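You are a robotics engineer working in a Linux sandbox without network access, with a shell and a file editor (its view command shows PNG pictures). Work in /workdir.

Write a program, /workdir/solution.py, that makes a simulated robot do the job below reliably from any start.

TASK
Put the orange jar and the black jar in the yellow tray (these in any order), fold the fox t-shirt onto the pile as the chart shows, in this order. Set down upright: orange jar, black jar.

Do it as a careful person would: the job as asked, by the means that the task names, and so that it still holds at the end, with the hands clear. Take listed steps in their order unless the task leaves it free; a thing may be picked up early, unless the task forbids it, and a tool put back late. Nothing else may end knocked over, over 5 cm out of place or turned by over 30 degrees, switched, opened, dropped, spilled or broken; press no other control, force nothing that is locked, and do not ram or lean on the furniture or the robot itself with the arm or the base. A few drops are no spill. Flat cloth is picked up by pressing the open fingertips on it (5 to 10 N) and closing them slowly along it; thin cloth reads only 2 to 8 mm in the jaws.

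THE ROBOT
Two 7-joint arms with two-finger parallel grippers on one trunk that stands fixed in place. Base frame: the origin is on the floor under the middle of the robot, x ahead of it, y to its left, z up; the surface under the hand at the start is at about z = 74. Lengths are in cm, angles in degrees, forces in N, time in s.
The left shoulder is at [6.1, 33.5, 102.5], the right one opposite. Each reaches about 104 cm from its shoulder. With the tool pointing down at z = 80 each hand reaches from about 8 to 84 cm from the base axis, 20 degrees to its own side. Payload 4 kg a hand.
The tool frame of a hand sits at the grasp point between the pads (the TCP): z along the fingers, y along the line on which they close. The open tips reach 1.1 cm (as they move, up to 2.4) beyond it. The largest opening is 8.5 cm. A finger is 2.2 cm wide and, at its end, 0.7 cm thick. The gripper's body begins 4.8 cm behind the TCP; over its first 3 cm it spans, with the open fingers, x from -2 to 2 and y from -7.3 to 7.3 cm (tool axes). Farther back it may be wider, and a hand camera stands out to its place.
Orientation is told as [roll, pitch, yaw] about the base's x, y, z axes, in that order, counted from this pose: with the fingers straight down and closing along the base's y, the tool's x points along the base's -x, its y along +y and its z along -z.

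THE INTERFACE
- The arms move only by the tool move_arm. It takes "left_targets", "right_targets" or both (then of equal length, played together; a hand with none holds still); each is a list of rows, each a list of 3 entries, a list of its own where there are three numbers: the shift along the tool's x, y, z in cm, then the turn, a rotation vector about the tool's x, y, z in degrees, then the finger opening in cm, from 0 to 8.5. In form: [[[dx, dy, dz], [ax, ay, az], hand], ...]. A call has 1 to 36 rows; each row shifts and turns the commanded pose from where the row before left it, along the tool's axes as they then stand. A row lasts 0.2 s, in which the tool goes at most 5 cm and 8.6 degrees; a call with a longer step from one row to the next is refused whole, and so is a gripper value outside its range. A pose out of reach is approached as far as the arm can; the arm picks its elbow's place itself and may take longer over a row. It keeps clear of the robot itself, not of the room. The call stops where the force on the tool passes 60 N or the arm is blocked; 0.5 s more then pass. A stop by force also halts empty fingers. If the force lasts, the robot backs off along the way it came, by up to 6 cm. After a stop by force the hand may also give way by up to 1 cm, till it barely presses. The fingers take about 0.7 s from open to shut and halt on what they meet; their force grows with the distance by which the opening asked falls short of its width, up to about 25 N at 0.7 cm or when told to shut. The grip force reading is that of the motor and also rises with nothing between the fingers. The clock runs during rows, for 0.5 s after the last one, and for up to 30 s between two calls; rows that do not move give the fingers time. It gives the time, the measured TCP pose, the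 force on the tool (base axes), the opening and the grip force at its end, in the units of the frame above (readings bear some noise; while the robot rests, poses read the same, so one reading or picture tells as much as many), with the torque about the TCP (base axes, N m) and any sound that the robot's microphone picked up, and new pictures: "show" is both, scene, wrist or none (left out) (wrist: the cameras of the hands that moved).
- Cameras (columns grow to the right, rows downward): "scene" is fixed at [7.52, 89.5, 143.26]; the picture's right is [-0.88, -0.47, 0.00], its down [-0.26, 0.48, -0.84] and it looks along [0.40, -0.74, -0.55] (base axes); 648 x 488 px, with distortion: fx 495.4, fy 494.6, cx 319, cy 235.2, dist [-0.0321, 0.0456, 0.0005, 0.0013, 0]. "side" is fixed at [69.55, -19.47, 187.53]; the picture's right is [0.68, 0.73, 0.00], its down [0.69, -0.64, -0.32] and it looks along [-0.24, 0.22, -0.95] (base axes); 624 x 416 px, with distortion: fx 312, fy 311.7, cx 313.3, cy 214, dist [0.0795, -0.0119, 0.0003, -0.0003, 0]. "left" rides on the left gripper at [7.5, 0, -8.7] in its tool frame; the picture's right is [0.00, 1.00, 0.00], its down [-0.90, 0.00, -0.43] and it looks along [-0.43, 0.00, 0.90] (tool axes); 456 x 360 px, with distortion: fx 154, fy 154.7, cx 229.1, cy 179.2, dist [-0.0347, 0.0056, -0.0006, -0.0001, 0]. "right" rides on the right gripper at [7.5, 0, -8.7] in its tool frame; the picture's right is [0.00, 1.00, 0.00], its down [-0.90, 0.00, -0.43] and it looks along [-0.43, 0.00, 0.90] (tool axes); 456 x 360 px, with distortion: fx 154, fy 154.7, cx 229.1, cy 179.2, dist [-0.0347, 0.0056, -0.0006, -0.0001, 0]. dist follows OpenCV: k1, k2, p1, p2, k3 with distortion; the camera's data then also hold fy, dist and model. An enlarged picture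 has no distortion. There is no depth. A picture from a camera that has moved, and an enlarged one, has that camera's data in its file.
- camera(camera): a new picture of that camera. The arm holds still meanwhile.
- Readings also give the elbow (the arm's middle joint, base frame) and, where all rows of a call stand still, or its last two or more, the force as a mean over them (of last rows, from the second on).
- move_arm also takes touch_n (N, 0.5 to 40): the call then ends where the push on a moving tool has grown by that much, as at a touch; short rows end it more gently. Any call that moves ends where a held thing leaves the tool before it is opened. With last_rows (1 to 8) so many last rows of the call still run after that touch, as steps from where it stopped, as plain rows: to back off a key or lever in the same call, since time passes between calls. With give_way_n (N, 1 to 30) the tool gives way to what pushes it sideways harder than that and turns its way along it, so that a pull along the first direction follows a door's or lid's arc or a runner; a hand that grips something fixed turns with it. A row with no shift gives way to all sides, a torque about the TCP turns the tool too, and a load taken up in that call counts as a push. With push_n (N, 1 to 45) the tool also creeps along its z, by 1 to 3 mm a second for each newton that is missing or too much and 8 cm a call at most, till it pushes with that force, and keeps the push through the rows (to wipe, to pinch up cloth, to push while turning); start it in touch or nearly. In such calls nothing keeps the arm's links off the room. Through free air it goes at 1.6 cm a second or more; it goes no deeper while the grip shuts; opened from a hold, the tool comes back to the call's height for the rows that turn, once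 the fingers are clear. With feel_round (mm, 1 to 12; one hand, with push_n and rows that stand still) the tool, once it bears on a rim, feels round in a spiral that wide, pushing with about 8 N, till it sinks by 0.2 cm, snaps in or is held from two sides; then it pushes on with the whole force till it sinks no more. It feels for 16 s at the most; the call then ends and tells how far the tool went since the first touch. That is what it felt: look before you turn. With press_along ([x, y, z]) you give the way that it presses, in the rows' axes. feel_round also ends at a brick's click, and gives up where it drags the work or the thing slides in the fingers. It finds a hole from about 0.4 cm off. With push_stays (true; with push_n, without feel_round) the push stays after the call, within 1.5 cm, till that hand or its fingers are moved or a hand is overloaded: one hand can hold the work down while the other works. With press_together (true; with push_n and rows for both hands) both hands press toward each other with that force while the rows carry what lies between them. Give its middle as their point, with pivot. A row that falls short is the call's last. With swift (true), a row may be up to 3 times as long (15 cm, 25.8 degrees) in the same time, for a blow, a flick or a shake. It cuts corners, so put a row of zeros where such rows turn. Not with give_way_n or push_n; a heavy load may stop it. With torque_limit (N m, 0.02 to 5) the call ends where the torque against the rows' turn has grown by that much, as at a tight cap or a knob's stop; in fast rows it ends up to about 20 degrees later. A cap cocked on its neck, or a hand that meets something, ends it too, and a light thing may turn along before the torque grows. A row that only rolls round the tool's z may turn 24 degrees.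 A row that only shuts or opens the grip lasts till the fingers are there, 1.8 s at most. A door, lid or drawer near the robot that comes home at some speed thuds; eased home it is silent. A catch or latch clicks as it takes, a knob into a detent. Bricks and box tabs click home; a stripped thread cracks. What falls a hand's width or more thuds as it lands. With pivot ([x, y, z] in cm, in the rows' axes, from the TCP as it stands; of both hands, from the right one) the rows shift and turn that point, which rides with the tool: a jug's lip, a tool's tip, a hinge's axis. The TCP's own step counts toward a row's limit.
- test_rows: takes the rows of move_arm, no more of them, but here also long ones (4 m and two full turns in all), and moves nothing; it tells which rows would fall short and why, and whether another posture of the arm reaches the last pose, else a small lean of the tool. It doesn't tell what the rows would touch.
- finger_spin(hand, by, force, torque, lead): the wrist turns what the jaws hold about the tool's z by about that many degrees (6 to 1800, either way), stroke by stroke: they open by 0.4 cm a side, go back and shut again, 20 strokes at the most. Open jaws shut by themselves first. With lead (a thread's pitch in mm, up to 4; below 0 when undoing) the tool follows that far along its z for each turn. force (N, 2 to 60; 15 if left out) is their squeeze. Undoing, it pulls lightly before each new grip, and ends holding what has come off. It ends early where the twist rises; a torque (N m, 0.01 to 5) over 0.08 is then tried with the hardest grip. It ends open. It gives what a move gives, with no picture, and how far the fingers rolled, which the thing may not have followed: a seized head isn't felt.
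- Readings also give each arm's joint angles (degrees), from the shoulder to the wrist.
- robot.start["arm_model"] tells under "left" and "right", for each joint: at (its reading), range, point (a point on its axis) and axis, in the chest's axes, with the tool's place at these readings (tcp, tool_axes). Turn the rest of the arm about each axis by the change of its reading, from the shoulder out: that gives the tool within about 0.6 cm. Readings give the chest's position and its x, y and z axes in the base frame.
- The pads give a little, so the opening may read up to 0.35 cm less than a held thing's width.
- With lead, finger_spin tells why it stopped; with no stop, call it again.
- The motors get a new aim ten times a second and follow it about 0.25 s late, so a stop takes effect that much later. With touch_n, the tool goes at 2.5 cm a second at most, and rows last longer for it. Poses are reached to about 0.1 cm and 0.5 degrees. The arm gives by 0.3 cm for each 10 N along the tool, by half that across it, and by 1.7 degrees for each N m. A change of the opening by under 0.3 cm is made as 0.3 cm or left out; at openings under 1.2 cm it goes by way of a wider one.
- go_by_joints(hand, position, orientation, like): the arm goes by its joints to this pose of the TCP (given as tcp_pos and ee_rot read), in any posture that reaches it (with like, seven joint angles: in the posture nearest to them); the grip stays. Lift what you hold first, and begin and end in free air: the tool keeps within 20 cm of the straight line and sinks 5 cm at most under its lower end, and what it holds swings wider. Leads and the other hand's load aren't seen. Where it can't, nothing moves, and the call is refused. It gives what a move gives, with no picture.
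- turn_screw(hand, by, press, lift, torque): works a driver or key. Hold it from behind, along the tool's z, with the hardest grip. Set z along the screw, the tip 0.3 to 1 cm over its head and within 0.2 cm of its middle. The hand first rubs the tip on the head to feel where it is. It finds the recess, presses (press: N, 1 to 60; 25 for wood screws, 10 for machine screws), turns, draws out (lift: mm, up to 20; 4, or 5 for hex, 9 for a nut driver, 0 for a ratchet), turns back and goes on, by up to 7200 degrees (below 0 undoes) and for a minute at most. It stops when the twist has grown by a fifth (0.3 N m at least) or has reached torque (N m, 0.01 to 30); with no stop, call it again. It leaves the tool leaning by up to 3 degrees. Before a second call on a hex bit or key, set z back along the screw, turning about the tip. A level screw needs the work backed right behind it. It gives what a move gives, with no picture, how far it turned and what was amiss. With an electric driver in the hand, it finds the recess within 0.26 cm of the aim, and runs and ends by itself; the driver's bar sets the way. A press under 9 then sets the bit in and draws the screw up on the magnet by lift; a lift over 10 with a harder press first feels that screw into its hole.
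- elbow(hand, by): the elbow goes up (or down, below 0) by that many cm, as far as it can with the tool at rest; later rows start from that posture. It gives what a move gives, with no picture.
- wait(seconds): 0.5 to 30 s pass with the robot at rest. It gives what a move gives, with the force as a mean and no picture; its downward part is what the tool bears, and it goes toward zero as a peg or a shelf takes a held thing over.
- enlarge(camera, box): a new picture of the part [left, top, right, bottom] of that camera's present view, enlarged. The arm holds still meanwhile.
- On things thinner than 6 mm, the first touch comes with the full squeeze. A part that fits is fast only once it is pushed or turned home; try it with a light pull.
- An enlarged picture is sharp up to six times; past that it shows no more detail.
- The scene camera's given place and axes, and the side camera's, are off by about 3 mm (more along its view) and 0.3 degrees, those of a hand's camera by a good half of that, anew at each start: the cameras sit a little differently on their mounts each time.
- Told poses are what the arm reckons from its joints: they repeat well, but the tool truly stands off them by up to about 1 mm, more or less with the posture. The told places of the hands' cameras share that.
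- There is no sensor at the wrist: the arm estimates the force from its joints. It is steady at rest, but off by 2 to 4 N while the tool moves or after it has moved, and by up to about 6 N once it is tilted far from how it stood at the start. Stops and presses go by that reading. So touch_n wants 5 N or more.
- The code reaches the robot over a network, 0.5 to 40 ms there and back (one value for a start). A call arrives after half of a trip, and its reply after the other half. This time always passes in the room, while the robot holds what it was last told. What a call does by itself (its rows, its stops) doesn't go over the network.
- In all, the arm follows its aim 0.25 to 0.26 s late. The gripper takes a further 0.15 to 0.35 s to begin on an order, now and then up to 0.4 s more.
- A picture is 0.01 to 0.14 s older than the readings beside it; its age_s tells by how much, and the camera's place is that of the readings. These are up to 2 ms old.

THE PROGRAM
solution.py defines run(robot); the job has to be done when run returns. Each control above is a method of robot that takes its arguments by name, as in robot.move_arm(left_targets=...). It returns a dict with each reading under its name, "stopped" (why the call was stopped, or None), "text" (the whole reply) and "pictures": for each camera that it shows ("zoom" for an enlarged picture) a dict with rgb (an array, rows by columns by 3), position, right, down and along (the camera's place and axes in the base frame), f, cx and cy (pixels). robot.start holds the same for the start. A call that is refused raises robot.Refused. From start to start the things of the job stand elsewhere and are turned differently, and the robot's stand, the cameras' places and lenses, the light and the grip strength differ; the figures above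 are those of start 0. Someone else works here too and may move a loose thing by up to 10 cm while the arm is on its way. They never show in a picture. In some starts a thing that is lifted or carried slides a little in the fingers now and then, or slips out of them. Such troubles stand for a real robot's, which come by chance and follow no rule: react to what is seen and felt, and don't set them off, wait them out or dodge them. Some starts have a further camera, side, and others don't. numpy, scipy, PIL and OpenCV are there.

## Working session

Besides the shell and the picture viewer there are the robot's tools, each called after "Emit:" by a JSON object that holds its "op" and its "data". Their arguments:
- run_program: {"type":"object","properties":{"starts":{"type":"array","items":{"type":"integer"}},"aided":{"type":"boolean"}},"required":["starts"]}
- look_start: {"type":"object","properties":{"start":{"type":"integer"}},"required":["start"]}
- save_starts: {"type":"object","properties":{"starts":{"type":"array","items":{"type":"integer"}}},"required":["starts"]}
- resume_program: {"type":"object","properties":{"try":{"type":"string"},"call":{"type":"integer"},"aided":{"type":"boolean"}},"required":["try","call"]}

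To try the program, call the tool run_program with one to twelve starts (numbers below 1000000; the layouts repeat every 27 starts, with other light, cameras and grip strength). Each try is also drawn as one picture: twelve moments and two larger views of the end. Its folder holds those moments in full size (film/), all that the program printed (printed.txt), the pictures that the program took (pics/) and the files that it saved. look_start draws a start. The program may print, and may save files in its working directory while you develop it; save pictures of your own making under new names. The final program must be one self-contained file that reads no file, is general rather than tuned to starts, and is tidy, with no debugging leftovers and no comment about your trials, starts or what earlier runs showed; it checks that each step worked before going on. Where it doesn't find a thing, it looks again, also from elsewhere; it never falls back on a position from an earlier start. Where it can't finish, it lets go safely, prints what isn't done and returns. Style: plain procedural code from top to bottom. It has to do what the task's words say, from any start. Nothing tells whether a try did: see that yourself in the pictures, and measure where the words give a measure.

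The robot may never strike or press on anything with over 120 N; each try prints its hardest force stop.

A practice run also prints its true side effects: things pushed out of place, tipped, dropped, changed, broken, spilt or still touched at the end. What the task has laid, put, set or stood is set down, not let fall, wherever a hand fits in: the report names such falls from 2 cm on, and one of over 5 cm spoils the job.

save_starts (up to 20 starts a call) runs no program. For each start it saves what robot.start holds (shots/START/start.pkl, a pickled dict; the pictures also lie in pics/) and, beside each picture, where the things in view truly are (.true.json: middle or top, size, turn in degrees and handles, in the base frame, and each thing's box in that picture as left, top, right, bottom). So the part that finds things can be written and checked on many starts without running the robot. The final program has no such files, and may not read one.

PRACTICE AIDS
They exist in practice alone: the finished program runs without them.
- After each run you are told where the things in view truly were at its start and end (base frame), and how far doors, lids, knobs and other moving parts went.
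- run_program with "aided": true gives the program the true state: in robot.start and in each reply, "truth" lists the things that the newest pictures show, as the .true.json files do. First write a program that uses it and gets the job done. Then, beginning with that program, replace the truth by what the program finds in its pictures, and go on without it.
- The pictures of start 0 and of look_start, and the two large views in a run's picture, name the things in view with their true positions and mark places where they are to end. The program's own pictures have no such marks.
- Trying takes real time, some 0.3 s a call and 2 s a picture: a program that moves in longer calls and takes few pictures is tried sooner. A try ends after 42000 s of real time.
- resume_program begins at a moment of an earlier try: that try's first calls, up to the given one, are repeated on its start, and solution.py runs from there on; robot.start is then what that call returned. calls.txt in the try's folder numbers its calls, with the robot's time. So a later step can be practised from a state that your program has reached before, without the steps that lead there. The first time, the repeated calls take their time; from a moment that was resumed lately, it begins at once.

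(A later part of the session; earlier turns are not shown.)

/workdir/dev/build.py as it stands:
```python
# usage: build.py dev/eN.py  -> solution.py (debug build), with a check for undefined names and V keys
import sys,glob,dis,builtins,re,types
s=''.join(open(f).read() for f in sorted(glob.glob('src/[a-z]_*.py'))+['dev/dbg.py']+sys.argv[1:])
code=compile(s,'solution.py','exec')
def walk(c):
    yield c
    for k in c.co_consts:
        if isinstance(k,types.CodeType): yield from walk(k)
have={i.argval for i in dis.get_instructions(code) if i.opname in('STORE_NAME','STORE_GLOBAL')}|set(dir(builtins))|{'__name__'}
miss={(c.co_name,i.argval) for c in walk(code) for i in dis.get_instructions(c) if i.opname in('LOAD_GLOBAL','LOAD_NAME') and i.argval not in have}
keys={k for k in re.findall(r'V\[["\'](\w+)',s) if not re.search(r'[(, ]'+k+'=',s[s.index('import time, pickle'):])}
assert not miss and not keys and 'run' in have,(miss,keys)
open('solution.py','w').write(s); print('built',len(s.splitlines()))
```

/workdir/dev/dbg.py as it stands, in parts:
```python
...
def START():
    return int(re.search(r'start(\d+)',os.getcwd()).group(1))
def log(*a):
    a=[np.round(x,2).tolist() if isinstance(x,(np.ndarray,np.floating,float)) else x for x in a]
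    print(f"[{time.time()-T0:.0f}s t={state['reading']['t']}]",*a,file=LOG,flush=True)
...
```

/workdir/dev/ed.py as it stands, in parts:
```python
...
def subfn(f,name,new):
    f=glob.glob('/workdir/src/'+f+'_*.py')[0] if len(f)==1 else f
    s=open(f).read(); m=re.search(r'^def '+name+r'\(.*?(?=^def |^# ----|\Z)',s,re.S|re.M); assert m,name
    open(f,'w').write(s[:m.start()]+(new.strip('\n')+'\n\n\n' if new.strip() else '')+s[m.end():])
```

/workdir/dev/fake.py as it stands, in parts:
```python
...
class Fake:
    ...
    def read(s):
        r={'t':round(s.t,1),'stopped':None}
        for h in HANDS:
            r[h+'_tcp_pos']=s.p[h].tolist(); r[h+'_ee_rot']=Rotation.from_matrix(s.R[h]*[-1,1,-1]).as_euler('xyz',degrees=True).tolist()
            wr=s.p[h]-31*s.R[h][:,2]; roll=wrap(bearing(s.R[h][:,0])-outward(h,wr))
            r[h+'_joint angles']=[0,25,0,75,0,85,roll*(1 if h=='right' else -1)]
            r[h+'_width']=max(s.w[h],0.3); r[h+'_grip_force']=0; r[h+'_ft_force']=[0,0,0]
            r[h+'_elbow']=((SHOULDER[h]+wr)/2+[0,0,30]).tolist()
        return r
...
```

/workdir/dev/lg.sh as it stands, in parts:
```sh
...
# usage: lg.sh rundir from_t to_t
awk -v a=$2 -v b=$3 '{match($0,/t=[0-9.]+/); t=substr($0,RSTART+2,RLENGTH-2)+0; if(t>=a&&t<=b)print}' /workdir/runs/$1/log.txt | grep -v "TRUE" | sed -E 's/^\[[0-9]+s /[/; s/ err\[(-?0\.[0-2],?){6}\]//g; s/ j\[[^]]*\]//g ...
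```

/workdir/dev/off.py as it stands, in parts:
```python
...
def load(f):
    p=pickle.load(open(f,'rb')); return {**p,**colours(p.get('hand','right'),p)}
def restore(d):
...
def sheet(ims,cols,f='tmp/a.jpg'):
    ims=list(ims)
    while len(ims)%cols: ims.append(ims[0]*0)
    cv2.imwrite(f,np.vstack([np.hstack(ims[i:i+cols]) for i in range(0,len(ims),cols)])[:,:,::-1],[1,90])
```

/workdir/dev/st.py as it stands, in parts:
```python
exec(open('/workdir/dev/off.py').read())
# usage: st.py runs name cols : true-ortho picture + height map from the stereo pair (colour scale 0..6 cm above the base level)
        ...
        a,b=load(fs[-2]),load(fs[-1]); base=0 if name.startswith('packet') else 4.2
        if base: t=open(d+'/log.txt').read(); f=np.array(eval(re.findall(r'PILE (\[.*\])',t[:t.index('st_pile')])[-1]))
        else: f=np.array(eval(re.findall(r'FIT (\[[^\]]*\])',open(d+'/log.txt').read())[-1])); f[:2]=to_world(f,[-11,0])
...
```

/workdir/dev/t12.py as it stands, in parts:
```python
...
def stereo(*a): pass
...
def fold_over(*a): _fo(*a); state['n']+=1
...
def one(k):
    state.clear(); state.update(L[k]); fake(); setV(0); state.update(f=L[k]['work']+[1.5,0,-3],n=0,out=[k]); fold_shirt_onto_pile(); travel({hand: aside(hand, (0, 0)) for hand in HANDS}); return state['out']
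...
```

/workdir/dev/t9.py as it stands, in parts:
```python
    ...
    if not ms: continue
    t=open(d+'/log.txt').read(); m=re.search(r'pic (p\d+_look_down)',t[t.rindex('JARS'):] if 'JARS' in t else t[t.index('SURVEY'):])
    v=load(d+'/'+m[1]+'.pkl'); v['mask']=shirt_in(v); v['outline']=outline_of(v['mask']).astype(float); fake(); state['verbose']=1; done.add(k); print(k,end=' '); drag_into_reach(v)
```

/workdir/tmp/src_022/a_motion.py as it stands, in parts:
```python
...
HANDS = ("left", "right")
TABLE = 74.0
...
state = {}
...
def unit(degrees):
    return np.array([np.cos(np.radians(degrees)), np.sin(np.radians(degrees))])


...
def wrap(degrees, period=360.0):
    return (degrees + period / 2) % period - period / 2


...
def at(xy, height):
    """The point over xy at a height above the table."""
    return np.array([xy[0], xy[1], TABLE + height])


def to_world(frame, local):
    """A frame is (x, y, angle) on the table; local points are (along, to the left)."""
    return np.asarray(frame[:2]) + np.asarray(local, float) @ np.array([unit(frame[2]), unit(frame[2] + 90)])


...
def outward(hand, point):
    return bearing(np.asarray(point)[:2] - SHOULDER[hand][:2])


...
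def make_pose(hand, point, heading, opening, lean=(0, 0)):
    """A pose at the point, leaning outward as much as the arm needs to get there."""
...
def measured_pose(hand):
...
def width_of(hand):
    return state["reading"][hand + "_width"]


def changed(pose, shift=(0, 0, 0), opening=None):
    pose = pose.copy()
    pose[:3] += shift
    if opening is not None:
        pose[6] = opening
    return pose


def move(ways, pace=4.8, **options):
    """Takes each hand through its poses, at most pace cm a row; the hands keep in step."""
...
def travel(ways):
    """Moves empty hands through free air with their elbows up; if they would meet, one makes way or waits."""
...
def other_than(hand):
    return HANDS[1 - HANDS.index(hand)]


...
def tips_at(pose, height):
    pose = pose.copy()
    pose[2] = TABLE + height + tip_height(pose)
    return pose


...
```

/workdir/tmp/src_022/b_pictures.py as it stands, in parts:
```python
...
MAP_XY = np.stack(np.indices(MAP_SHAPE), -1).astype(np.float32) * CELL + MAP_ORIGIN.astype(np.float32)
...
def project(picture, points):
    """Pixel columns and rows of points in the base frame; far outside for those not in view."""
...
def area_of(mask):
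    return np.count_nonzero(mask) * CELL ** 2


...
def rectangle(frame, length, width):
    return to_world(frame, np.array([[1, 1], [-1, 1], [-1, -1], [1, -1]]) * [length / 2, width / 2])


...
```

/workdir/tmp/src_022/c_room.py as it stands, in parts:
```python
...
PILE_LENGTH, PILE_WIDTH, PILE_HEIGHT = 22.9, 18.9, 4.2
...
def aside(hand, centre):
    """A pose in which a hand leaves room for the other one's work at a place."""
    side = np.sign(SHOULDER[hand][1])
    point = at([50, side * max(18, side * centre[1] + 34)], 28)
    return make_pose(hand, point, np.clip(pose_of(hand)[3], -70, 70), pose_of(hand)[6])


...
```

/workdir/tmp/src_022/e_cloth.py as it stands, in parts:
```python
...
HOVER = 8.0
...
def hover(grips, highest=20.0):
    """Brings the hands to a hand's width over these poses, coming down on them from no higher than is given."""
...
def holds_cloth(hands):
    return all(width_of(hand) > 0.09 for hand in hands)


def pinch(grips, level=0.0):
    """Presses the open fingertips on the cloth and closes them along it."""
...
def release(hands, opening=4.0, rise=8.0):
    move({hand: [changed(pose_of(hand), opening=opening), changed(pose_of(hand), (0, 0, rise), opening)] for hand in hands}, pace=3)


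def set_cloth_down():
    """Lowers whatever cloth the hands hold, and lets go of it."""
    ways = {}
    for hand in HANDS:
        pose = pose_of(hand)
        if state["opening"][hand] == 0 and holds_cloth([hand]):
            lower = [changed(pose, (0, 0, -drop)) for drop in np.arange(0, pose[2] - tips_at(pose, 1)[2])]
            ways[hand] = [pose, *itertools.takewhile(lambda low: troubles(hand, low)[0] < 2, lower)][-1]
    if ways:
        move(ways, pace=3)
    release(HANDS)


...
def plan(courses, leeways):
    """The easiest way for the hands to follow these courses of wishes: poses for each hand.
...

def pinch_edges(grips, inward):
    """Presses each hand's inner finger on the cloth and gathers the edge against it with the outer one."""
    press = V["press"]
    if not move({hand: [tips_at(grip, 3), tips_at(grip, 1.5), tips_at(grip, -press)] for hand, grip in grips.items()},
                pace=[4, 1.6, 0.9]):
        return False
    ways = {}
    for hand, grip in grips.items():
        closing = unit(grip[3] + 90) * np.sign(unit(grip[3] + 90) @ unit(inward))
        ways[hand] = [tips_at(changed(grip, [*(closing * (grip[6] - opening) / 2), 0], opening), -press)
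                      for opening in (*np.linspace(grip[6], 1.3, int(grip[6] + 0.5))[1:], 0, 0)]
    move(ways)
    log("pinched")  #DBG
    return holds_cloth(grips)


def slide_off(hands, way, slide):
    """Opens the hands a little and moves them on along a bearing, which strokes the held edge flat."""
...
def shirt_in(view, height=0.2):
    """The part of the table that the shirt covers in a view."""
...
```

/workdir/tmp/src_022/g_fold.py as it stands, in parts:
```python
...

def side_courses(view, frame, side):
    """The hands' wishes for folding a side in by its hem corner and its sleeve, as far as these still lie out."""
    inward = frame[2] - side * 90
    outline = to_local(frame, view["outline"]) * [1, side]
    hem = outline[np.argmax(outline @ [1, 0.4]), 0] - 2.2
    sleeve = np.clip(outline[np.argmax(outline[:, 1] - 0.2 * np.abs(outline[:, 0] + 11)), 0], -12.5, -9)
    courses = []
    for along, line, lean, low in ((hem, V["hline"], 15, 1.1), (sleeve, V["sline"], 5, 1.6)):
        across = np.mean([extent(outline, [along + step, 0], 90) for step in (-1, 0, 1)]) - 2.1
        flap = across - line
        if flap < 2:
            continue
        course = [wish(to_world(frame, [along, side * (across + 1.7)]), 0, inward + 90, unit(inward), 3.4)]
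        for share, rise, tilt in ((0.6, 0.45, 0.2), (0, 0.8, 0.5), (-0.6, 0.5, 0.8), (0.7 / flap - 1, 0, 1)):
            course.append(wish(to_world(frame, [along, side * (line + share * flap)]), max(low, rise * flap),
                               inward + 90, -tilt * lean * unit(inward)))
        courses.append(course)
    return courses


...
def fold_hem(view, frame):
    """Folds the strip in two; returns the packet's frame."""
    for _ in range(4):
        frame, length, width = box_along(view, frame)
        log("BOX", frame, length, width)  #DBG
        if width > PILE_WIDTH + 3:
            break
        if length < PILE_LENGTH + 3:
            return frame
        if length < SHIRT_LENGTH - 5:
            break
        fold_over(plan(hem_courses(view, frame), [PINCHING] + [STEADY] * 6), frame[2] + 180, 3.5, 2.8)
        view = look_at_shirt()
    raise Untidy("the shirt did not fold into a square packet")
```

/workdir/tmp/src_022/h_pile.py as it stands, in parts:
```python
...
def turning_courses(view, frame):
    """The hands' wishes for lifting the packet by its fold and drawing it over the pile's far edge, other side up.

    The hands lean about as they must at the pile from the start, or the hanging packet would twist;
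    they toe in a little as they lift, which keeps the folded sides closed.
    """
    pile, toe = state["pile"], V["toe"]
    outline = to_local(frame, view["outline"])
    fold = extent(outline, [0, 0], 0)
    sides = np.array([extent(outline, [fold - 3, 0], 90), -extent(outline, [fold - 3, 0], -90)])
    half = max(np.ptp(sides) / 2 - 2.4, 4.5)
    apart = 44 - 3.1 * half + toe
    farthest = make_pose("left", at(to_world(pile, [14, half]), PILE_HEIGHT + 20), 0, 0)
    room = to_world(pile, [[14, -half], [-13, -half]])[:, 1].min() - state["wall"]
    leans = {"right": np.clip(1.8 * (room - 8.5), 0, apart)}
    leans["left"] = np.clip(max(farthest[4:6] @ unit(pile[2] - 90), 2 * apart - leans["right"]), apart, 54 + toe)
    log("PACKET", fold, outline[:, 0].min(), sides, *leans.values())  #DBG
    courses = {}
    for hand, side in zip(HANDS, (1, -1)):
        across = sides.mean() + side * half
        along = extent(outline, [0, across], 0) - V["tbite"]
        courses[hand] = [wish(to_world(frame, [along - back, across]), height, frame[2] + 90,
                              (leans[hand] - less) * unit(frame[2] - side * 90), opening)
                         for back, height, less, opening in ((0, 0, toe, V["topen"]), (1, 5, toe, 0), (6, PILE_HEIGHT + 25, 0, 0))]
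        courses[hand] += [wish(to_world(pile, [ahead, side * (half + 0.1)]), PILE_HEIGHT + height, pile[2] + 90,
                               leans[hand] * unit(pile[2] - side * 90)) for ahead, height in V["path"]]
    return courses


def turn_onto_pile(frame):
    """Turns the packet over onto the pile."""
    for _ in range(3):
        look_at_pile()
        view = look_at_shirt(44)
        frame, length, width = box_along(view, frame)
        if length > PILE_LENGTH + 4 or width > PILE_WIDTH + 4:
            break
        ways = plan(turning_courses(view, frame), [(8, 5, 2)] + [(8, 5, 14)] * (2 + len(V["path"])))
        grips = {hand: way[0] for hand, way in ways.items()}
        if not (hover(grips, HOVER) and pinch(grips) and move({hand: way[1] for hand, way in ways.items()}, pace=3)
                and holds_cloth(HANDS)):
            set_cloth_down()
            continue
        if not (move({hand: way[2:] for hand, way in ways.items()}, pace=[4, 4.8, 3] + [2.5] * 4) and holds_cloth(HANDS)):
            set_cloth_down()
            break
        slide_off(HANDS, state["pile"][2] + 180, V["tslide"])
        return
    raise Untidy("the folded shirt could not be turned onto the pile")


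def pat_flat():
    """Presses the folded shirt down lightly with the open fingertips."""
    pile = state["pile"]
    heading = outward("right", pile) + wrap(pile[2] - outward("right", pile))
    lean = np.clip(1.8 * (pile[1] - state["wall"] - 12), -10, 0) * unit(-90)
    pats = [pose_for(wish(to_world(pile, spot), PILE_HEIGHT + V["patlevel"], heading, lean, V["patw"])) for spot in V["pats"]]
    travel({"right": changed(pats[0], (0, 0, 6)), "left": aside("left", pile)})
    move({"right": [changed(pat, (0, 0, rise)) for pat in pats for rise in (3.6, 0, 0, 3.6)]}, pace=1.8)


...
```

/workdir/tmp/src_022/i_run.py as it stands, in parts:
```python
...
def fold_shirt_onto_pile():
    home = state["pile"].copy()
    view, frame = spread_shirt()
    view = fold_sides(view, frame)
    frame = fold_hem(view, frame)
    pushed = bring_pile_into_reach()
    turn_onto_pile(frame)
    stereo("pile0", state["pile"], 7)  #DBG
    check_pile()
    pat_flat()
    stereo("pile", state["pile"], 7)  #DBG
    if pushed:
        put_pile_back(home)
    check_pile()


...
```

View /workdir/tmp/b.jpg

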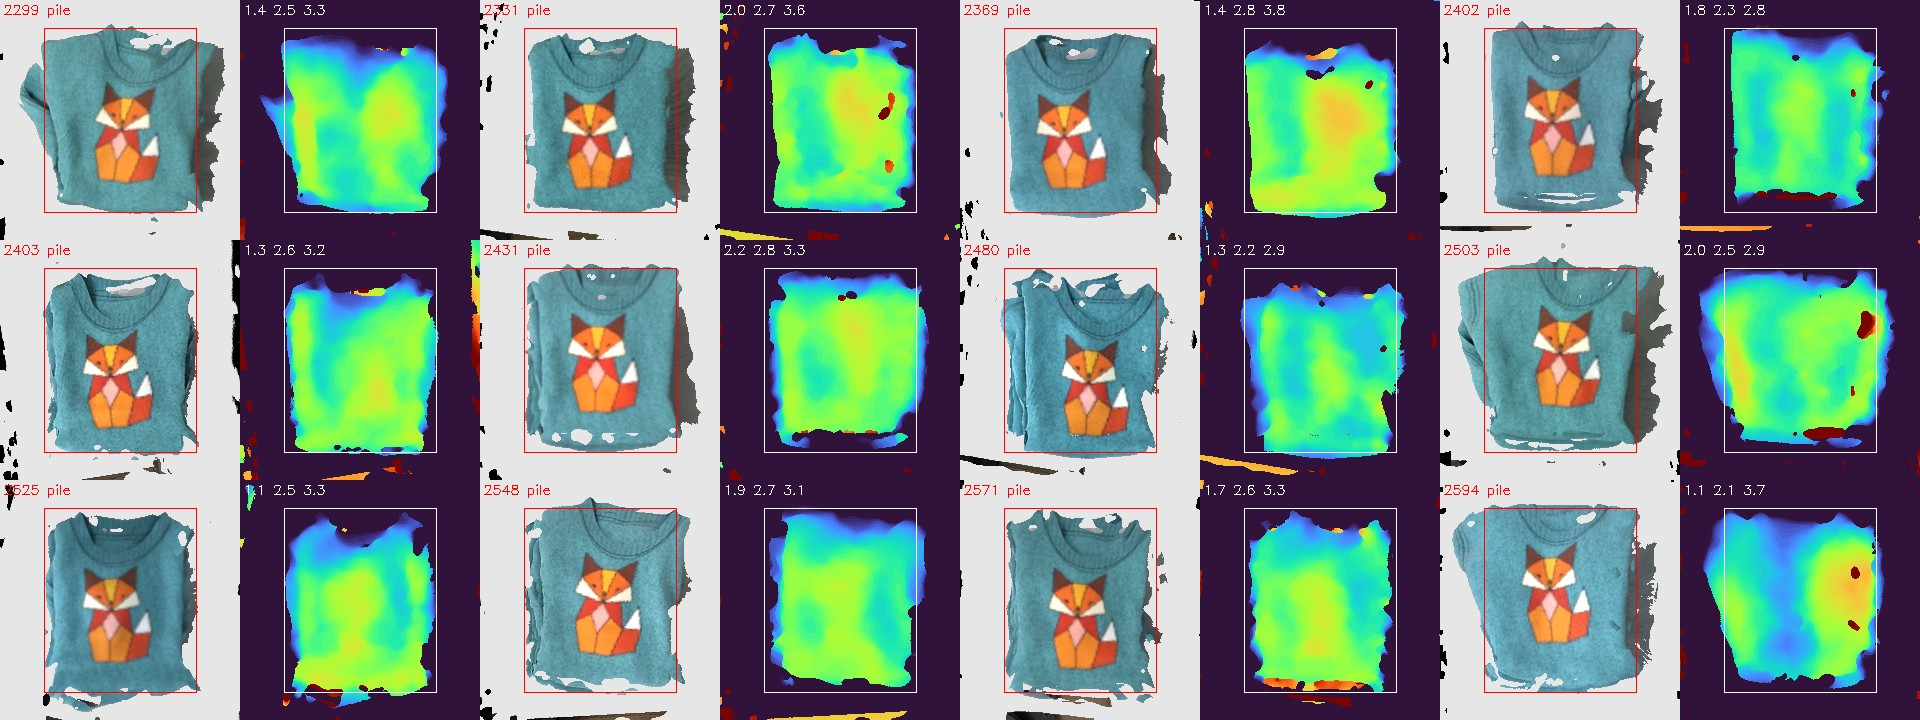

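```bash
cd /workdir && cat > dev/tw.py <<'E'
import glob,re,sys
for d in sum([sorted(glob.glob('/workdir/runs/'+r+'*')) for r in sys.argv[1].split(',')],[]):
    t=open(d+'/log.txt').read()
    if 'PACKET' not in t: continue
    V=eval(re.search(r"(\{'.*\})",t)[1]); u=t[t.rindex('PACKET'):]; pl=re.search(r'PLAN.*',u)[0]; mv=[l for l in u.splitlines() if ' mv ' in l]
    i=[k for k,l in enumerate(mv) if re.search(r'l \[[^\]]*,0\.0\] err',l)][0]
    w=lambda l:'/'.join(re.findall(r' w([\d.]+)',l)); F=lambda l:'/'.join(x.split(',')[2] for x in re.findall(r' F\[([^\]]*)\]',l)); E=lambda l:'/'.join(x.split(',')[2] for x in re.findall(r' err\[([^\]]*)\]',l))
    print(d[-13:],*[V.get(k) for k in sys.argv[2].split(',')],'F',F(mv[i-1]),'dz',E(mv[i-1]),'w',*[w(l) for l in mv[i:i+3]],'hd,ln',*[','.join(x.split(',')[2:]) for x in re.findall(r'[lr] \[([^\]]*)\]>',pl)],(re.findall(r'CHECK(.*)',t) or [''])[0])
E
python3 dev/tw.py 020,022 tbite
```

```text
020_start1951 1.3 F 15.1/14.2 dz 0.7/0.8 w 0.55/0.67 0.52/0.59 0.52/0.59 hd,ln -99,-7,-45 -98,0,0 
020_start1986 1.3 F 15.6/12.6 dz 0.7/0.6 w 0.65/0.52 0.65/0.52 0.65/0.52 hd,ln -94,-2,-23 -94,1,23 
020_start2000 1.3 F 14.6/11.4 dz 0.7/0.3 w 0.67/0.36 0.61/0.36 0.61/0.36 hd,ln -107,-4,-13 -107,4,13 
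020_start2038 1.3 F 15.3/14.2 dz 0.7/0.7 w 0.53/0.6 0.47/0.55 0.47/0.55 hd,ln -93,-2,-36 -93,1,23 
020_start2055 1.3 F 14.7/11.4 dz 0.7/0.6 w 0.73/0.68 0.59/0.64 0.59/0.64 hd,ln -90,0,-25 -90,0,22 
020_start2104 1.3 F 13.2/13.1 dz 0.5/0.8 w 0.6/0.85 0.55/0.75 0.55/0.75 hd,ln -101,-8,-42 -99,1,5 
020_start2111 1.3 F 14.6/13.1 dz 0.7/0.7 w 0.68/0.68 0.65/0.68 0.65/0.68 hd,ln -95,-5,-52 -95,1,11 
020_start2145 1.3 F 11.1/12.4 dz 0.6/0.7 w 0.77/0.77 0.65/0.65 0.65/0.65 hd,ln -95,-5,-42 -97,3,20 
020_start2160 1.3 F 12.1/15.1 dz 0.7/0.7 w 0.72/1.41 0.68/0.68 0.68/0.68 hd,ln 91,0,-46 90,0,1 
020_start2195 1.3 F 11.4/11.4 dz 0.7/0.8 w 0.49/0.61 0.43/0.55 0.43/0.55 hd,ln 87,-1,-27 87,1,21 
020_start2238 1.3 F 12.6/13.5 dz 0.6/0.4 w 0.65/0.65 0.61/0.5 0.61/0.5 hd,ln -97,-6,-33 -100,5,26 
020_start2257 1.3 F 13.1/13.1 dz 0.8/0.7 w 0.54/0.65 0.51/0.61 0.51/0.61 hd,ln -96,-6,-51 -97,1,6 
022_start2299 1.2 F 11.3/15.1 dz 0.7/0.6 w 0.31/0.65 0.31/0.65 0.31/0.65 hd,ln -88,1,-25 -87,-1,22  [0.93, -1.78] -12.07 2.57
022_start2331 0.7 F 11.5/21.1 dz 0.7/0.7 w 0.67/0.67 0.64/0.59 0.59/0.59 hd,ln -90,0,-26 -90,0,24  [0.52, -0.03] 1.14 -0.12
022_start2369 1.2 F 14.8/13.7 dz 0.6/0.6 w 0.53/0.55 0.47/0.55 0.47/0.53 hd,ln -90,0,-23 -90,0,22  [0.24, 0.85] 2.09 0.82
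022_start2402 0.7 F 12.0/15.7 dz 0.7/0.7 w 0.36/0.48 0.29/0.48 0.29/0.44 hd,ln -92,-1,-28 -92,1,22  [2.13, -0.43] -2.3 0.35
022_start2403 1.2 F 7.4/17.9 dz 0.4/0.7 w 0.56/0.77 0.51/0.61 0.51/0.61 hd,ln -84,2,-58 92,0,-4  [0.39, -0.15] -0.18 0.47
022_start2431 0.7 F 11.9/14.1 dz 0.5/0.8 w 0.36/0.51 0.33/0.48 0.33/0.48 hd,ln -85,2,-58 93,0,-2  [2.57, -0.86] -2.66 0.37
022_start2480 1.2 F 15.8/13.7 dz 0.6/0.7 w 0.43/0.76 0.41/0.69 0.41/0.69 hd,ln -93,-4,-57 -94,-1,-9  [-0.45, -1.91] -0.15 0.78
022_start2503 0.7 F 14.9/16.0 dz 0.8/0.9 w 0.24/0.41 0.2/0.28 0.2/0.28 hd,ln -88,2,-44 -88,0,4  [3.21, -1.45] -6.95 2.97
022_start2525 1.2 F 13.7/11.3 dz 0.8/0.6 w 0.51/0.61 0.51/0.61 0.48/0.61 hd,ln -93,-2,-37 -93,1,11  [0.81, 0.31] -0.9 1.8
022_start2548 0.7 F 14.4/11.1 dz 0.5/0.7 w 0.23/0.62 0.23/0.59 0.23/0.59 hd,ln -90,0,-30 -90,0,18  [1.96, -1.83] -9.69 0.75
022_start2571 1.2 F 14.8/13.9 dz 0.8/0.8 w 0.55/0.69 0.53/0.69 0.53/0.64 hd,ln -97,-6,-48 -97,0,2  [0.33, -0.76] -0.83 0.34
022_start2594 0.7 F 15.7/12.5 dz 0.8/0.6 w 0.24/0.36 0.2/0.32 0.16/0.32 hd,ln -88,1,-25 -88,-1,25  [3.71, 0.15] 1.71 3.27
```

```bash
cd /workdir && cat > dev/stg.py <<'E'
exec(open('/workdir/dev/off.py').read())
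# usage: stg.py runs keys(comma; key:n = n-th match, default last) radius size cols narrow : the picture taken last before that log line
run,keys,rad,size,cols,narrow=sys.argv[1].split(','),sys.argv[2].split(','),eval(sys.argv[3]),int(sys.argv[4]),int(sys.argv[5]),eval(sys.argv[6])
rad=np.broadcast_to(rad,len(keys)); narrow=np.broadcast_to(narrow,len(keys)); out=[]
for d in sum([sorted(glob.glob('runs/'+r+'*')) for r in run],[]):
    if not restore(d): continue
    t=open(d+'/log.txt').read(); ims=[]
    for key,R,nw in zip(keys,rad,narrow):
        key,n=(key+':-1').split(':')[:2]; ms=list(re.finditer(key,t)); w=int(size*nw)
        try: f=d+'/'+re.findall(r'pic (p\d+_look_down)',t[:ms[int(n)].start()])[-1]+'.pkl'
        except IndexError: ims.append(np.zeros((size,w,3),np.uint8)); continue
        pl=re.findall(r'PILE (\[.*\])',t[:ms[int(n)].start()])
        if pl: state['pile']=np.array(eval(pl[-1]))
        v=load(f); m=shirt_in(v); P=MAP_XY[m]; on=area_of(m)<200 or key=='CHECK'; c=state['pile'][:2] if on else (P.min(0)+P.max(0))/2
        g=(size/2-np.indices((size,size)))*2*R/size; xy=to_world([*c,state['pile'][2]*on],np.dstack(g))
        im=cv2.remap(v['rgb'],project(v,np.dstack([xy,g[0]*0+TABLE+6*on])).astype(np.float32),None,cv2.INTER_CUBIC); im=np.clip(im*(200/np.percentile(im,90)),0,255).astype(np.uint8)
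        if on: k=size/2/R; cv2.rectangle(im,(int(size/2-9.45*k),int(size/2-11.45*k)),(int(size/2+9.45*k),int(size/2+11.45*k)),(255,0,0),1)
        im=im[:,(size-w)//2:(size-w)//2+w].copy(); cv2.putText(im,d.split('start')[1]+' '+os.path.basename(f)[:3],(3,14),0,0.45,(255,0,0),1); ims.append(im)
    out.append(np.hstack(ims))
sheet(out,cols)
E
python3 dev/stg.py 022 BOX:0,PACKET,CHECK:0 "[24,15,15]" 280 3 "[0.5,0.85,0.9]"
```

```text
(no output)
```

View /workdir/tmp/a.jpg

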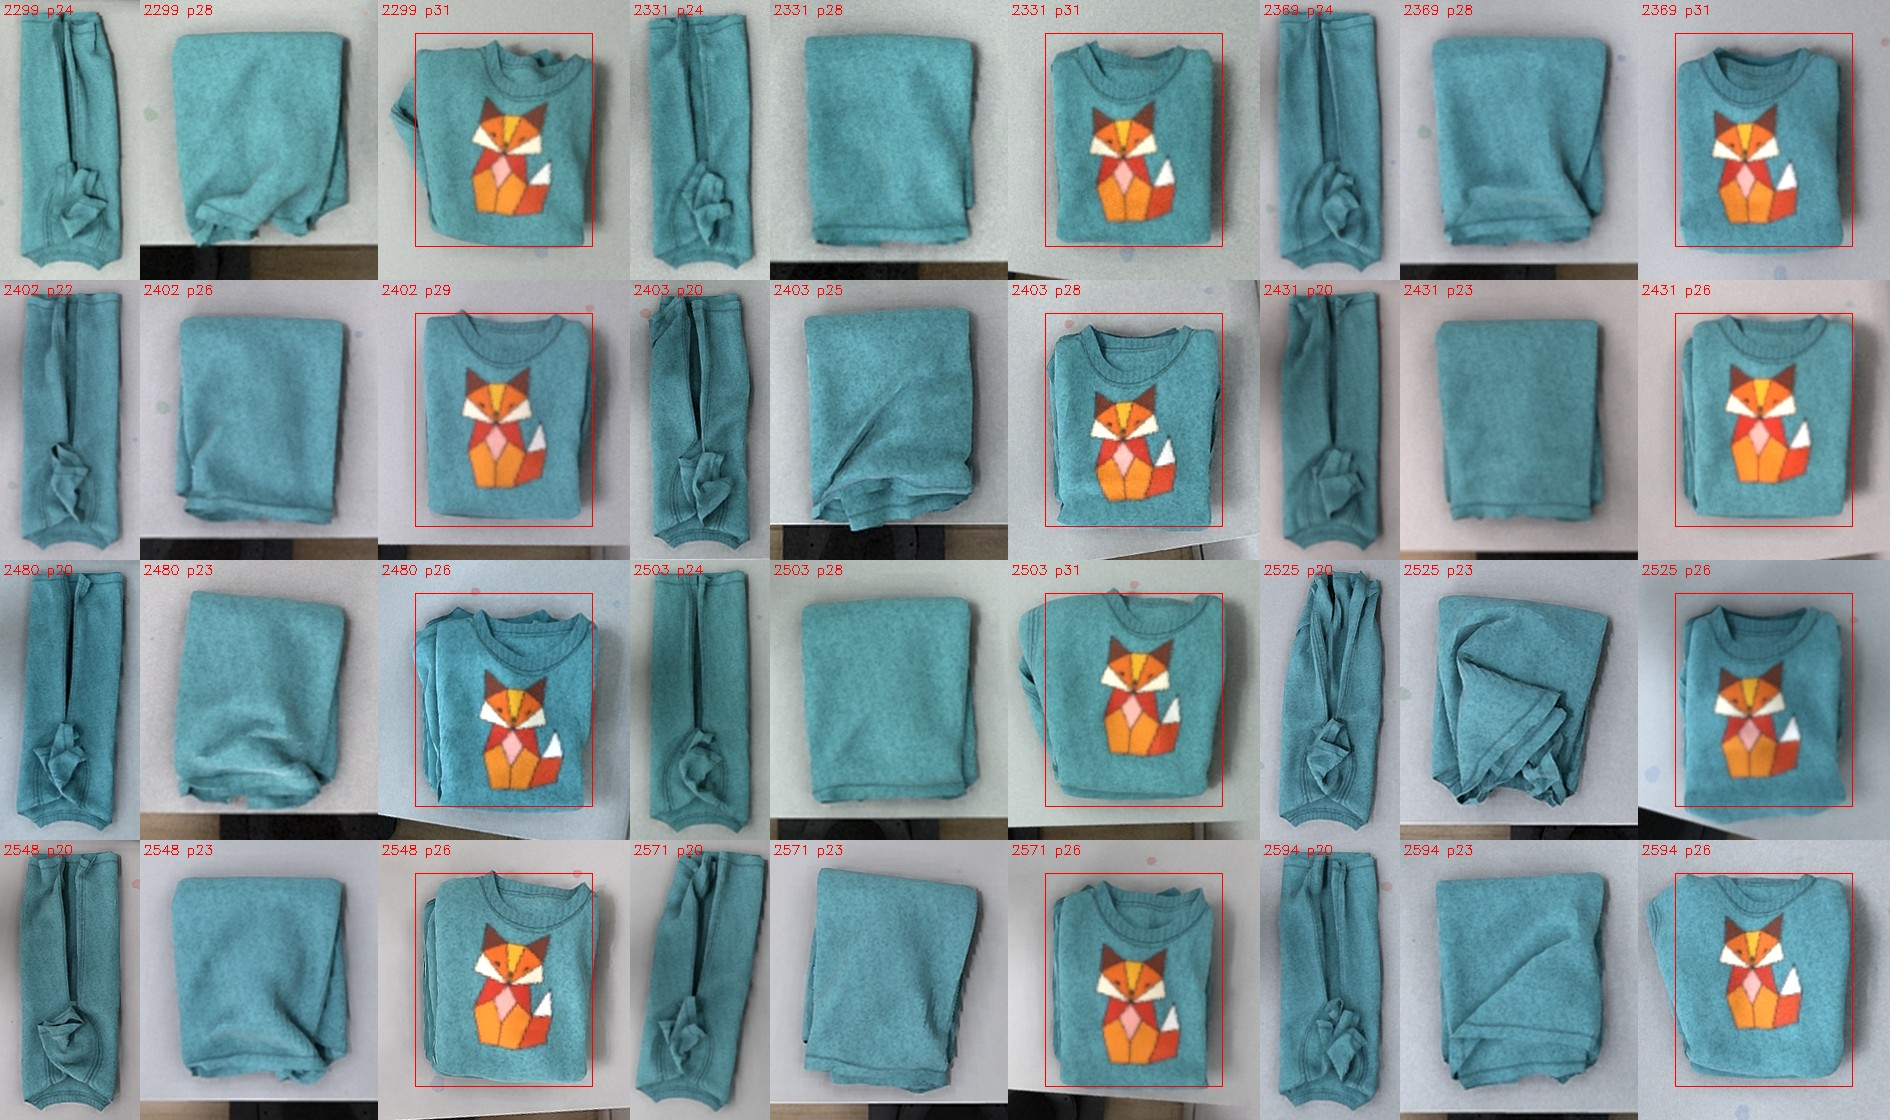

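```bash
cd /workdir
for s in 2403 2503 2525; do echo == $s; awk '/BOX/{n++} n==1' runs/022_start$s/log.txt | grep -v "TRUE\|pic" | sed -E 's/^\[[0-9]+s /[/; s/ j\[[^]]*\]//g; s/\.0([],])/\1/g; s/-0([],])/0\1/g' | cut -c1-300 | head -9; done
```

```text
== 2403
[t=170.1] BOX [46.9, -7, 0] 43.4 17.2
[t=170.1] PLAN 11.24 gaps [6, 6, 6, 6, 6, 6, 6] l [68,-1,62,3,-6]>[25,-1,88,4,-19] tr[1,0,0,0] r [68,-13,-107,4,31]>[26,-13,-91,-15,20] tr[1,0,0,0]
[t=174.6]   mv l [67.7,-1,82,62.5,3.4,-6.1,3.6] err[-0.1,0,0,-0.4,0,0.2] F[0.5,0.1,-2.2] w3.55 | r [68.3,-13.4,82,-106.7,3.7,31.2,3.6] err[0,0.1,0,0.3,0,0] F[0.2,-1,-0.9] w3.68 n 12 
[t=175.7]   elbow right [13.3, 56.3, 20.4, 70, -55.7, 63.8, -79.2]
[t=177]   mv l [67.7,-1,76.4,62.5,3.4,-6.1,3.6] err[0,0,0.4,-0.4,0,0] F[1,-0.2,4.3] w3.55 | r [68.3,-13.4,76.5,-106.7,3.7,31.2,3.6] err[0.1,0,0.1,-0.2,0.2,0.1] F[-2.2,-0.9,1.7] w3.68 n 4 
[t=178.5]   mv l [66.1,-0.1,76.3,62.5,3.4,-6.1,0] err[0,0,0.4,0,-0.1,-0.1] F[2.6,-1.3,2.4] w0.0 | r [66.5,-12.9,76.5,-106.7,3.7,31.2,0] err[0.2,0.1,0.3,0.3,0.4,0.3] F[0.9,-1.4,4.4] w0.19 n 5 
[t=178.5] pinched
[t=181.2]   mv l [66.1,-0.1,84.3,62.5,3.4,-6.1,4] err[-0.1,0.1,0,0,0,-0.1] F[0.9,1,-1.7] w4.0 | r [66.5,-12.9,84.5,-106.7,3.7,31.2,4] err[0.1,0.1,0,-0.1,0,0.1] F[-1.5,-1.4,-0.9] w4.0 n 4 
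[t=184.7]   mv l [50,27,102,62.5,0,0,4] err[0,0,0,-0.2,-0.1,-0.3] F[-0.2,-0.3,-1.7] w4.0 | r [40.9,-7.9,123.1,0,1.7,1.1,8.5] err[0,0,0,-0.1,-0.1,0.3] F[-2.1,-1.3,-0.9] w8.48 n 11 
== 2503
[t=174.3] BOX [53.2, -9.2, 0] 44.4 16.8
[t=174.3] PLAN 7.9 gaps [6, 6, 6, 6, 6, 6, 6] l [75,-2,92,2,-22]>[31,-2,90,1,-20] tr[1,0,0,0] r [75,-16,-90,-2,18]>[31,-16,-90,-6,19] tr[0,0,0,0]
[t=178.3]   mv l [74.5,-2.3,82,92.2,3.8,-23.1,3.6] err[0,0,0,0,0.1,0.1] F[1,-1,1.8] w3.64 | r [75.3,-15.9,82,-90.1,-2,18.2,3.6] err[0,0,0,0.1,0,-0.2] F[0.5,0.7,1.3] w3.64 n 11 
[t=179.7]   elbow left [22.2, 70.4, 13.2, 31.3, -35.2, 70.3, -101.3]
[t=180.8]   elbow right [10.3, 70.7, 20.1, 29.2, -37.3, 83.9, -88.3]
[t=182.2]   mv l [74.5,-2.3,76.4,92.2,2,-22.2,3.6] err[0.2,0,0.4,-0.3,0.2,0] F[0.2,-1.3,4.7] w3.68 | r [75.3,-15.9,76.4,-90.1,-2,18.2,3.6] err[0,0,0.3,0.2,0.1,-0.1] F[0.7,1.1,4.1] w3.64 n 4 
[t=183.9]   mv l [72.7,-2.4,76.4,92.2,2,-22.2,0] err[0.3,0.1,0.4,-0.1,0.2,-0.2] F[-0.2,0.1,6.2] w0.2 | r [73.5,-15.9,76.4,-90.1,-2,18.2,0] err[0.1,0,0.4,-0.2,0.3,0.2] F[2.6,0,4.6] w0.0 n 5 
[t=183.9] pinched
[t=186.4]   mv l [72.7,-2.4,84.4,92.2,2,-22.2,4] err[0.1,0.1,0,0.1,0,0.1] F[-2.2,0,0.1] w4.0 | r [73.5,-15.9,84.4,-90.1,-2,18.2,4] err[0,0,0,-0.3,-0.1,-0.1] F[0.4,1.7,0.4] w4.0 n 4 
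== 2525
[t=161.1] BOX [52.76, 19.87, -3.3] 43.77 16.78
[t=161.1] PLAN 4.35 gaps [6, 6, 6, 6, 6, 6, 6] l [74,23,87,-3,-17]>[32,27,87,-4,-23] tr[0,0,0,0] r [73,11,-99,2,32]>[31,15,-92,-1,25] tr[0,0,0,0]
[t=165.6]   mv l [74.1,23.3,82,86.9,-3,-16.9,3.6] err[0,-0.1,0.2,-0.1,-0.1,-0.1] F[0.4,0.3,-1.9] w3.65 | r [72.7,11.5,82,-98.8,3.6,33.3,3.6] err[-0.1,0.2,-0.1,0,-0.2,0.2] F[-0.9,0.7,1.4] w3.58 n 11 
[t=167.1]   elbow left [6.3, 68.4, 22.9, 34.7, -38.1, 84.7, -77.9]
[t=168.4]   mv l [74.1,23.3,76.4,86.9,-3,-16.9,3.6] err[0,-0.1,0.5,0,0.1,-0.2] F[-0.4,0.7,3.3] w3.65 | r [72.7,11.5,76.4,-98.8,2,32.2,3.6] err[0.1,0.1,0.2,0,0.1,0.2] F[-0.6,0.2,3.6] w3.58 n 4 
[t=170.4]   mv l [72.3,23.4,76.4,86.9,-3,-16.9,0] err[0.1,-0.1,0.6,-0.3,0.3,-0.2] F[2,-0.2,4.4] w0.19 | r [71,11.8,76.4,-98.8,2,32.2,0] err[0.1,0.1,0.3,0.1,0.1,0] F[-0.3,0.3,4] w0.19 n 5 
[t=170.4] pinched
[t=175.3]   mv l [32.2,27.3,78.4,86.9,-4.4,-22.8,0] err[0.1,0,0,0,0,0.1] F[0.1,0,-1] w0.19 | r [31.5,15.1,78.4,-91.7,-1.3,24.6,0] err[0,-0.1,0,0,0.3,0.1] F[0.9,1.4,0.8] w0.19 n 18 
[t=177.8]   mv l [32.2,27.3,86.4,86.9,-4.4,-22.8,1.9] err[0.1,-0.1,0.1,-0.1,0,0.2] F[-0.3,0.6,-2.7] w1.92 | r [31.5,15.1,86.4,-91.7,-1.3,24.6,1.9] err[0,-0.1,0,0,0,-0.2] F[0.3,0.2,0.6] w1.89 n 8 
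```

```bash
cd /workdir && cat > dev/pw.py <<'E'
import glob,re,sys
for d in sum([sorted(glob.glob('/workdir/runs/'+r+'*')) for r in sys.argv[1].split(',')],[]):
    t=open(d+'/log.txt').read(); V=eval(re.search(r"(\{'.*\})",t)[1]); L=[l for l in t.splitlines() if ' mv ' in l or 'pinched' in l]
    w=lambda l:'/'.join('%2d'%round(100*float(x)) for x in re.findall(r' w([\d.]+)',l)); F=lambda l:'/'.join('%d'%round(float(x.split(',')[2])) for x in re.findall(r' F\[([^\]]*)\]',l))
    print(d[-13:-10],d[-4:],*[V.get(k) for k in sys.argv[2].split(',')],*['| F%s w%s>%s'%(F(L[i-1]),w(L[i-1]),w(L[i+1])) for i,l in enumerate(L[:-1]) if 'pinched' in l])
E
python3 dev/pw.py 020,022 press
```

```text
020 1951 0.2 | F4/13 w22/33>22/33 | F8/13 w30/18>30/18 | F6/4 w41/18>22/15 | F16/14 w55/67>52/59
020 1986 0.2 | F4/10 w21/23>21/23 | F5/16 w21/29>21/29 | F9/4 w16/23>13/23 | F17/12 w65/52>65/52
020 2000 0.2 | F7/14 w40/27>40/23 | F4/7 w21/21>21/21 | F14/13 w67/36>61/36
020 2038 0.2 | F3/16 w25/33>25/33 | F6/9 w25/25>25/20 | F9/5 w25/25>25/25 | F17/16 w53/60>47/55
020 2055 0.2 | F2/13 w20/33>20/29 | F3/14 w40/29>40/29 | F8/5 w29/20>24/20 | F17/12 w73/68>59/64
020 2104 0.2 | F4/12 w40/25>40/25 | F4/13 w47/40>47/40 | F8/8 w35/33>33/33 | F14/13 w60/85>55/75
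020 2111 0.2 | F5/12 w29/23>29/23 | F6/17 w36/36>36/36 | F6/6 w49/40>29/36 | F14/14 w68/68>65/68
020 2145 0.2 | F4/11 w32/27>32/27 | F4/11 w36/32>36/27 | F5/7 w41/44>20/24 | F15/14 w77/77>65/65
020 2160 0.2 | F3/11 w23/27>19/30 | F5/8 w30/23>30/23 | F6/5 w23/42>23/42 | F12/16 w72/141>68/68
020 2195 0.2 | F4/6 w23/20>23/20 | F6/7 w23/29>23/23 | F6/7 w17/20>17/20 | F12/14 w49/61>43/55
020 2238 0.2 | F8/17 w25/29>25/29 | F7/6 w25/29>25/29 | F6/7 w25/29>25/25 | F12/21 w65/65>61/50
020 2257 0.2 | F4/11 w24/24>24/24 | F7/13 w24/41>24/37 | F6/5 w44/31>27/24 | F14/12 w54/65>51/61
022 2299 0.2 | F5/10 w24/31>24/31 | F6/16 w24/24>24/24 | F5/8 w44/17>44/17
022 2331 0.2 | F10/10 w28/28>28/28 | F2/23 w25/39>25/36 | F3/9 w39/28>36/28
022 2369 0.2 | F3/11 w25/28>25/28 | F4/16 w33/28>33/28 | F6/5 w40/35>35/35
022 2402 0.2 | F6/10 w36/23>36/23 | F2/17 w20/33>20/33 | F4/6 w33/23>20/23
022 2403 0.2 | F4/9 w19/24>19/24 | F3/15 w35/32>35/32 | F2/4 w 0/19>400/400 | F4/5 w 0/19>400/400 | F4/5 w16/16>16/16
022 2431 0.2 | F3/12 w27/27>27/27 | F4/14 w27/33>27/33 | F5/5 w24/24>21/24
022 2480 0.2 | F7/14 w24/24>24/24 | F4/15 w36/41>36/41 | F5/7 w32/41>32/41
022 2503 0.2 | F5/11 w36/24>36/24 | F5/15 w36/36>36/36 | F6/5 w20/ 0>400/400 | F6/5 w15/20>15/20
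022 2525 0.2 | F3/14 w32/32>32/32 | F6/11 w26/26>26/19 | F4/4 w19/19>19/19
022 2548 0.2 | F4/16 w35/31>35/31 | F5/11 w23/27>23/27 | F7/4 w23/47>23/27
022 2571 0.2 | F5/13 w32/32>32/28 | F8/14 w28/32>28/32 | F6/7 w32/21>32/21
022 2594 0.2 | F1/11 w32/44>28/40 | F4/13 w48/32>48/32 | F3/1 w16/16>16/16
```

```bash
cd /workdir && cat > tmp/p7.py <<'E'
import sys; sys.path.insert(0,'dev'); from ed import *
subfn('e','pinch_edges','''
def pinch_edges(grips, inward):
    """Presses each hand's inner finger on the cloth and gathers the edge against it with the outer one."""
    if not move({hand: [tips_at(grip, 3), tips_at(grip, 1.5), tips_at(grip, -0.2)] for hand, grip in grips.items()},
                pace=[4, 1.6, 0.9]):
        return False
    ways = {}
    for hand, grip in grips.items():
        give = measured_pose(hand)[2] - tips_at(grip, -0.2)[2]
        press = 0.2 + np.clip(V["give"] - give, 0, 0.5)
        closing = unit(grip[3] + 90) * np.sign(unit(grip[3] + 90) @ unit(inward))
        ways[hand] = [tips_at(changed(grip, [*(closing * (grip[6] - opening) / 2), 0], opening), -press)
                      for opening in (*np.linspace(grip[6], 1.3, int(grip[6] + 0.5)), 0, 0)]
    move(ways)
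    log("pinched")  #DBG
    return holds_cloth(grips)
''')
sub('h','def turn_onto_pile','''def pinch_fold(grips, inward):
    """Pinches the packet's fold with both hands; a hand whose jaws show too few layers takes a deeper bite."""
    pinch(grips)
    for depth in (0.4, 0.8):
        enough = np.clip(max(map(width_of, HANDS)) - 0.2, 0.47, 0.6)
        thin = [hand for hand in HANDS if width_of(hand) < enough]
        log("FOLDW", *map(width_of, HANDS))  #DBG
        if not thin:
            break
        release(thin, grips["left"][6], 2.5)
        pinch({hand: changed(grips[hand], [*(depth * unit(inward)), 0], grips[hand][6] + depth) for hand in thin})
    log("FOLDW", *map(width_of, HANDS))  #DBG
    return holds_cloth(HANDS)


def turn_onto_pile''')
sub('h','''hover(grips, HOVER) and pinch(grips) and move({hand: way[1] for hand, way in ways.items()}, pace=3)
                and holds_cloth(HANDS)):''','''hover(grips, HOVER) and pinch_fold(grips, frame[2] + 180)
                and move({hand: way[1] for hand, way in ways.items()}, pace=3) and holds_cloth(HANDS)):''')
sub('h','''(leans[hand] - less) * unit(frame[2] - side * 90), opening)''','''(leans[hand] - less) * unit(frame[2] - side * 90) - V["ttilt"] * unit(frame[2]), opening)''')
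sub('e','return all(width_of(hand) > 0.09 for hand in hands)','return all(0.09 < width_of(hand) < 1.8 for hand in hands)')
sub('e','if state["opening"][hand] == 0 and holds_cloth([hand]):','if holds_cloth([hand]):')
subfn('h','pat_flat','')
sub('g','def side_courses','''def pat(frame, spots, height):
    """Presses the cloth down to a height at these spots, with the open fingertips."""
    hand = "left" if frame[1] > 0 else "right"
    heading = outward(hand, frame) + wrap(frame[2] - outward(hand, frame))
    pats = [tips_at(make_pose(hand, at(to_world(frame, spot), height), heading, 6.0), height) for spot in spots]
    if travel({hand: changed(pats[0], (0, 0, 7)), other_than(hand): aside(other_than(hand), frame)}):
        move({hand: [changed(pose, (0, 0, rise)) for pose in pats for rise in (3.5, 0, 0, 3.5)]}, pace=1.8)


def side_courses''')
sub('g','''        fold_over(plan(hem_courses''','''        if V["spat"]: pat(frame, V["spat"], 1.2)  #DBG
        fold_over(plan(hem_courses''')
sub('i','pat_flat()','pat(state["pile"], V["pats"], PILE_HEIGHT + 1.6)')
sub('i','''    stereo("pile0", state["pile"], 7)  #DBG
''','')
E
python3 tmp/p7.py; cat > dev/e15.py <<'E'
def setV(k):
    e=[0,0.5,0.5][k%3]
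    V.update(give=[0.6,0.8][k//6],hline=8.0,sline=8.2,hend=-0.9,toe=12,tslide=2.2,tbite=[1.3,1.7,1.7][k%3],topen=[4,4.6,4.6][k%3],ttilt=[6,6,0][k%3],
             path=[(14,25),(14,20-e),(8.5,18.5-e),(-1+e,10.5),(-6.2+e,5),(-8.0+e,2.2)],spat=[None,[(-8,0),(-11,-2),(-11,2),(-14,2),(-14,-2)]][k%2],
             pats=[(4,-1.5),(4,1.5),(0.5,1.5),(0.5,-1.5),(-3,-1.5),(-3,1.5),(-8,2.5),(-8,-2.5)])
_run=run
def run(robot):
    setV(START()//27%12); state['reading']=robot.start; log(V)
    try: _run(robot)
    except Exception as e:
        import traceback; log(traceback.format_exc()); print('EXC',e)
E
sed -i "s/max(s.w\[h\],0.3)/max(s.w[h],0.45)/" dev/fake.py; sed -i 's/setV(0)/setV(k%12)/' dev/t12.py
python3 dev/build.py dev/e15.py && python3 dev/t12.py dev/e15.py "[0,1,7,23,24,3]"; python3 -c "
print([27*(97+i)+l for i,l in enumerate([4,2,19,10,23,7,24,25,11,17,18,22])])"
```

```text
built 1579
0 P2 P4 P20 P10
1 P7 P1 P6 P11
7 P9 P1 fold_over/slide_off(g8.1 c4.3 s2.9) look_down/travel(g7.6 c7.5 s1.1) P41 P3 turn_onto_pile/slide_off(g7.5 c0.7 s-18.9)
23 P6 P1 P21 P6
24 P0 P4 hover/travel(g3.1 c5.4 s-0.7) P13 P1
3 P1 P3 P10 P1
[2623, 2648, 2692, 2710, 2750, 2761, 2805, 2833, 2846, 2879, 2907, 2938]
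```

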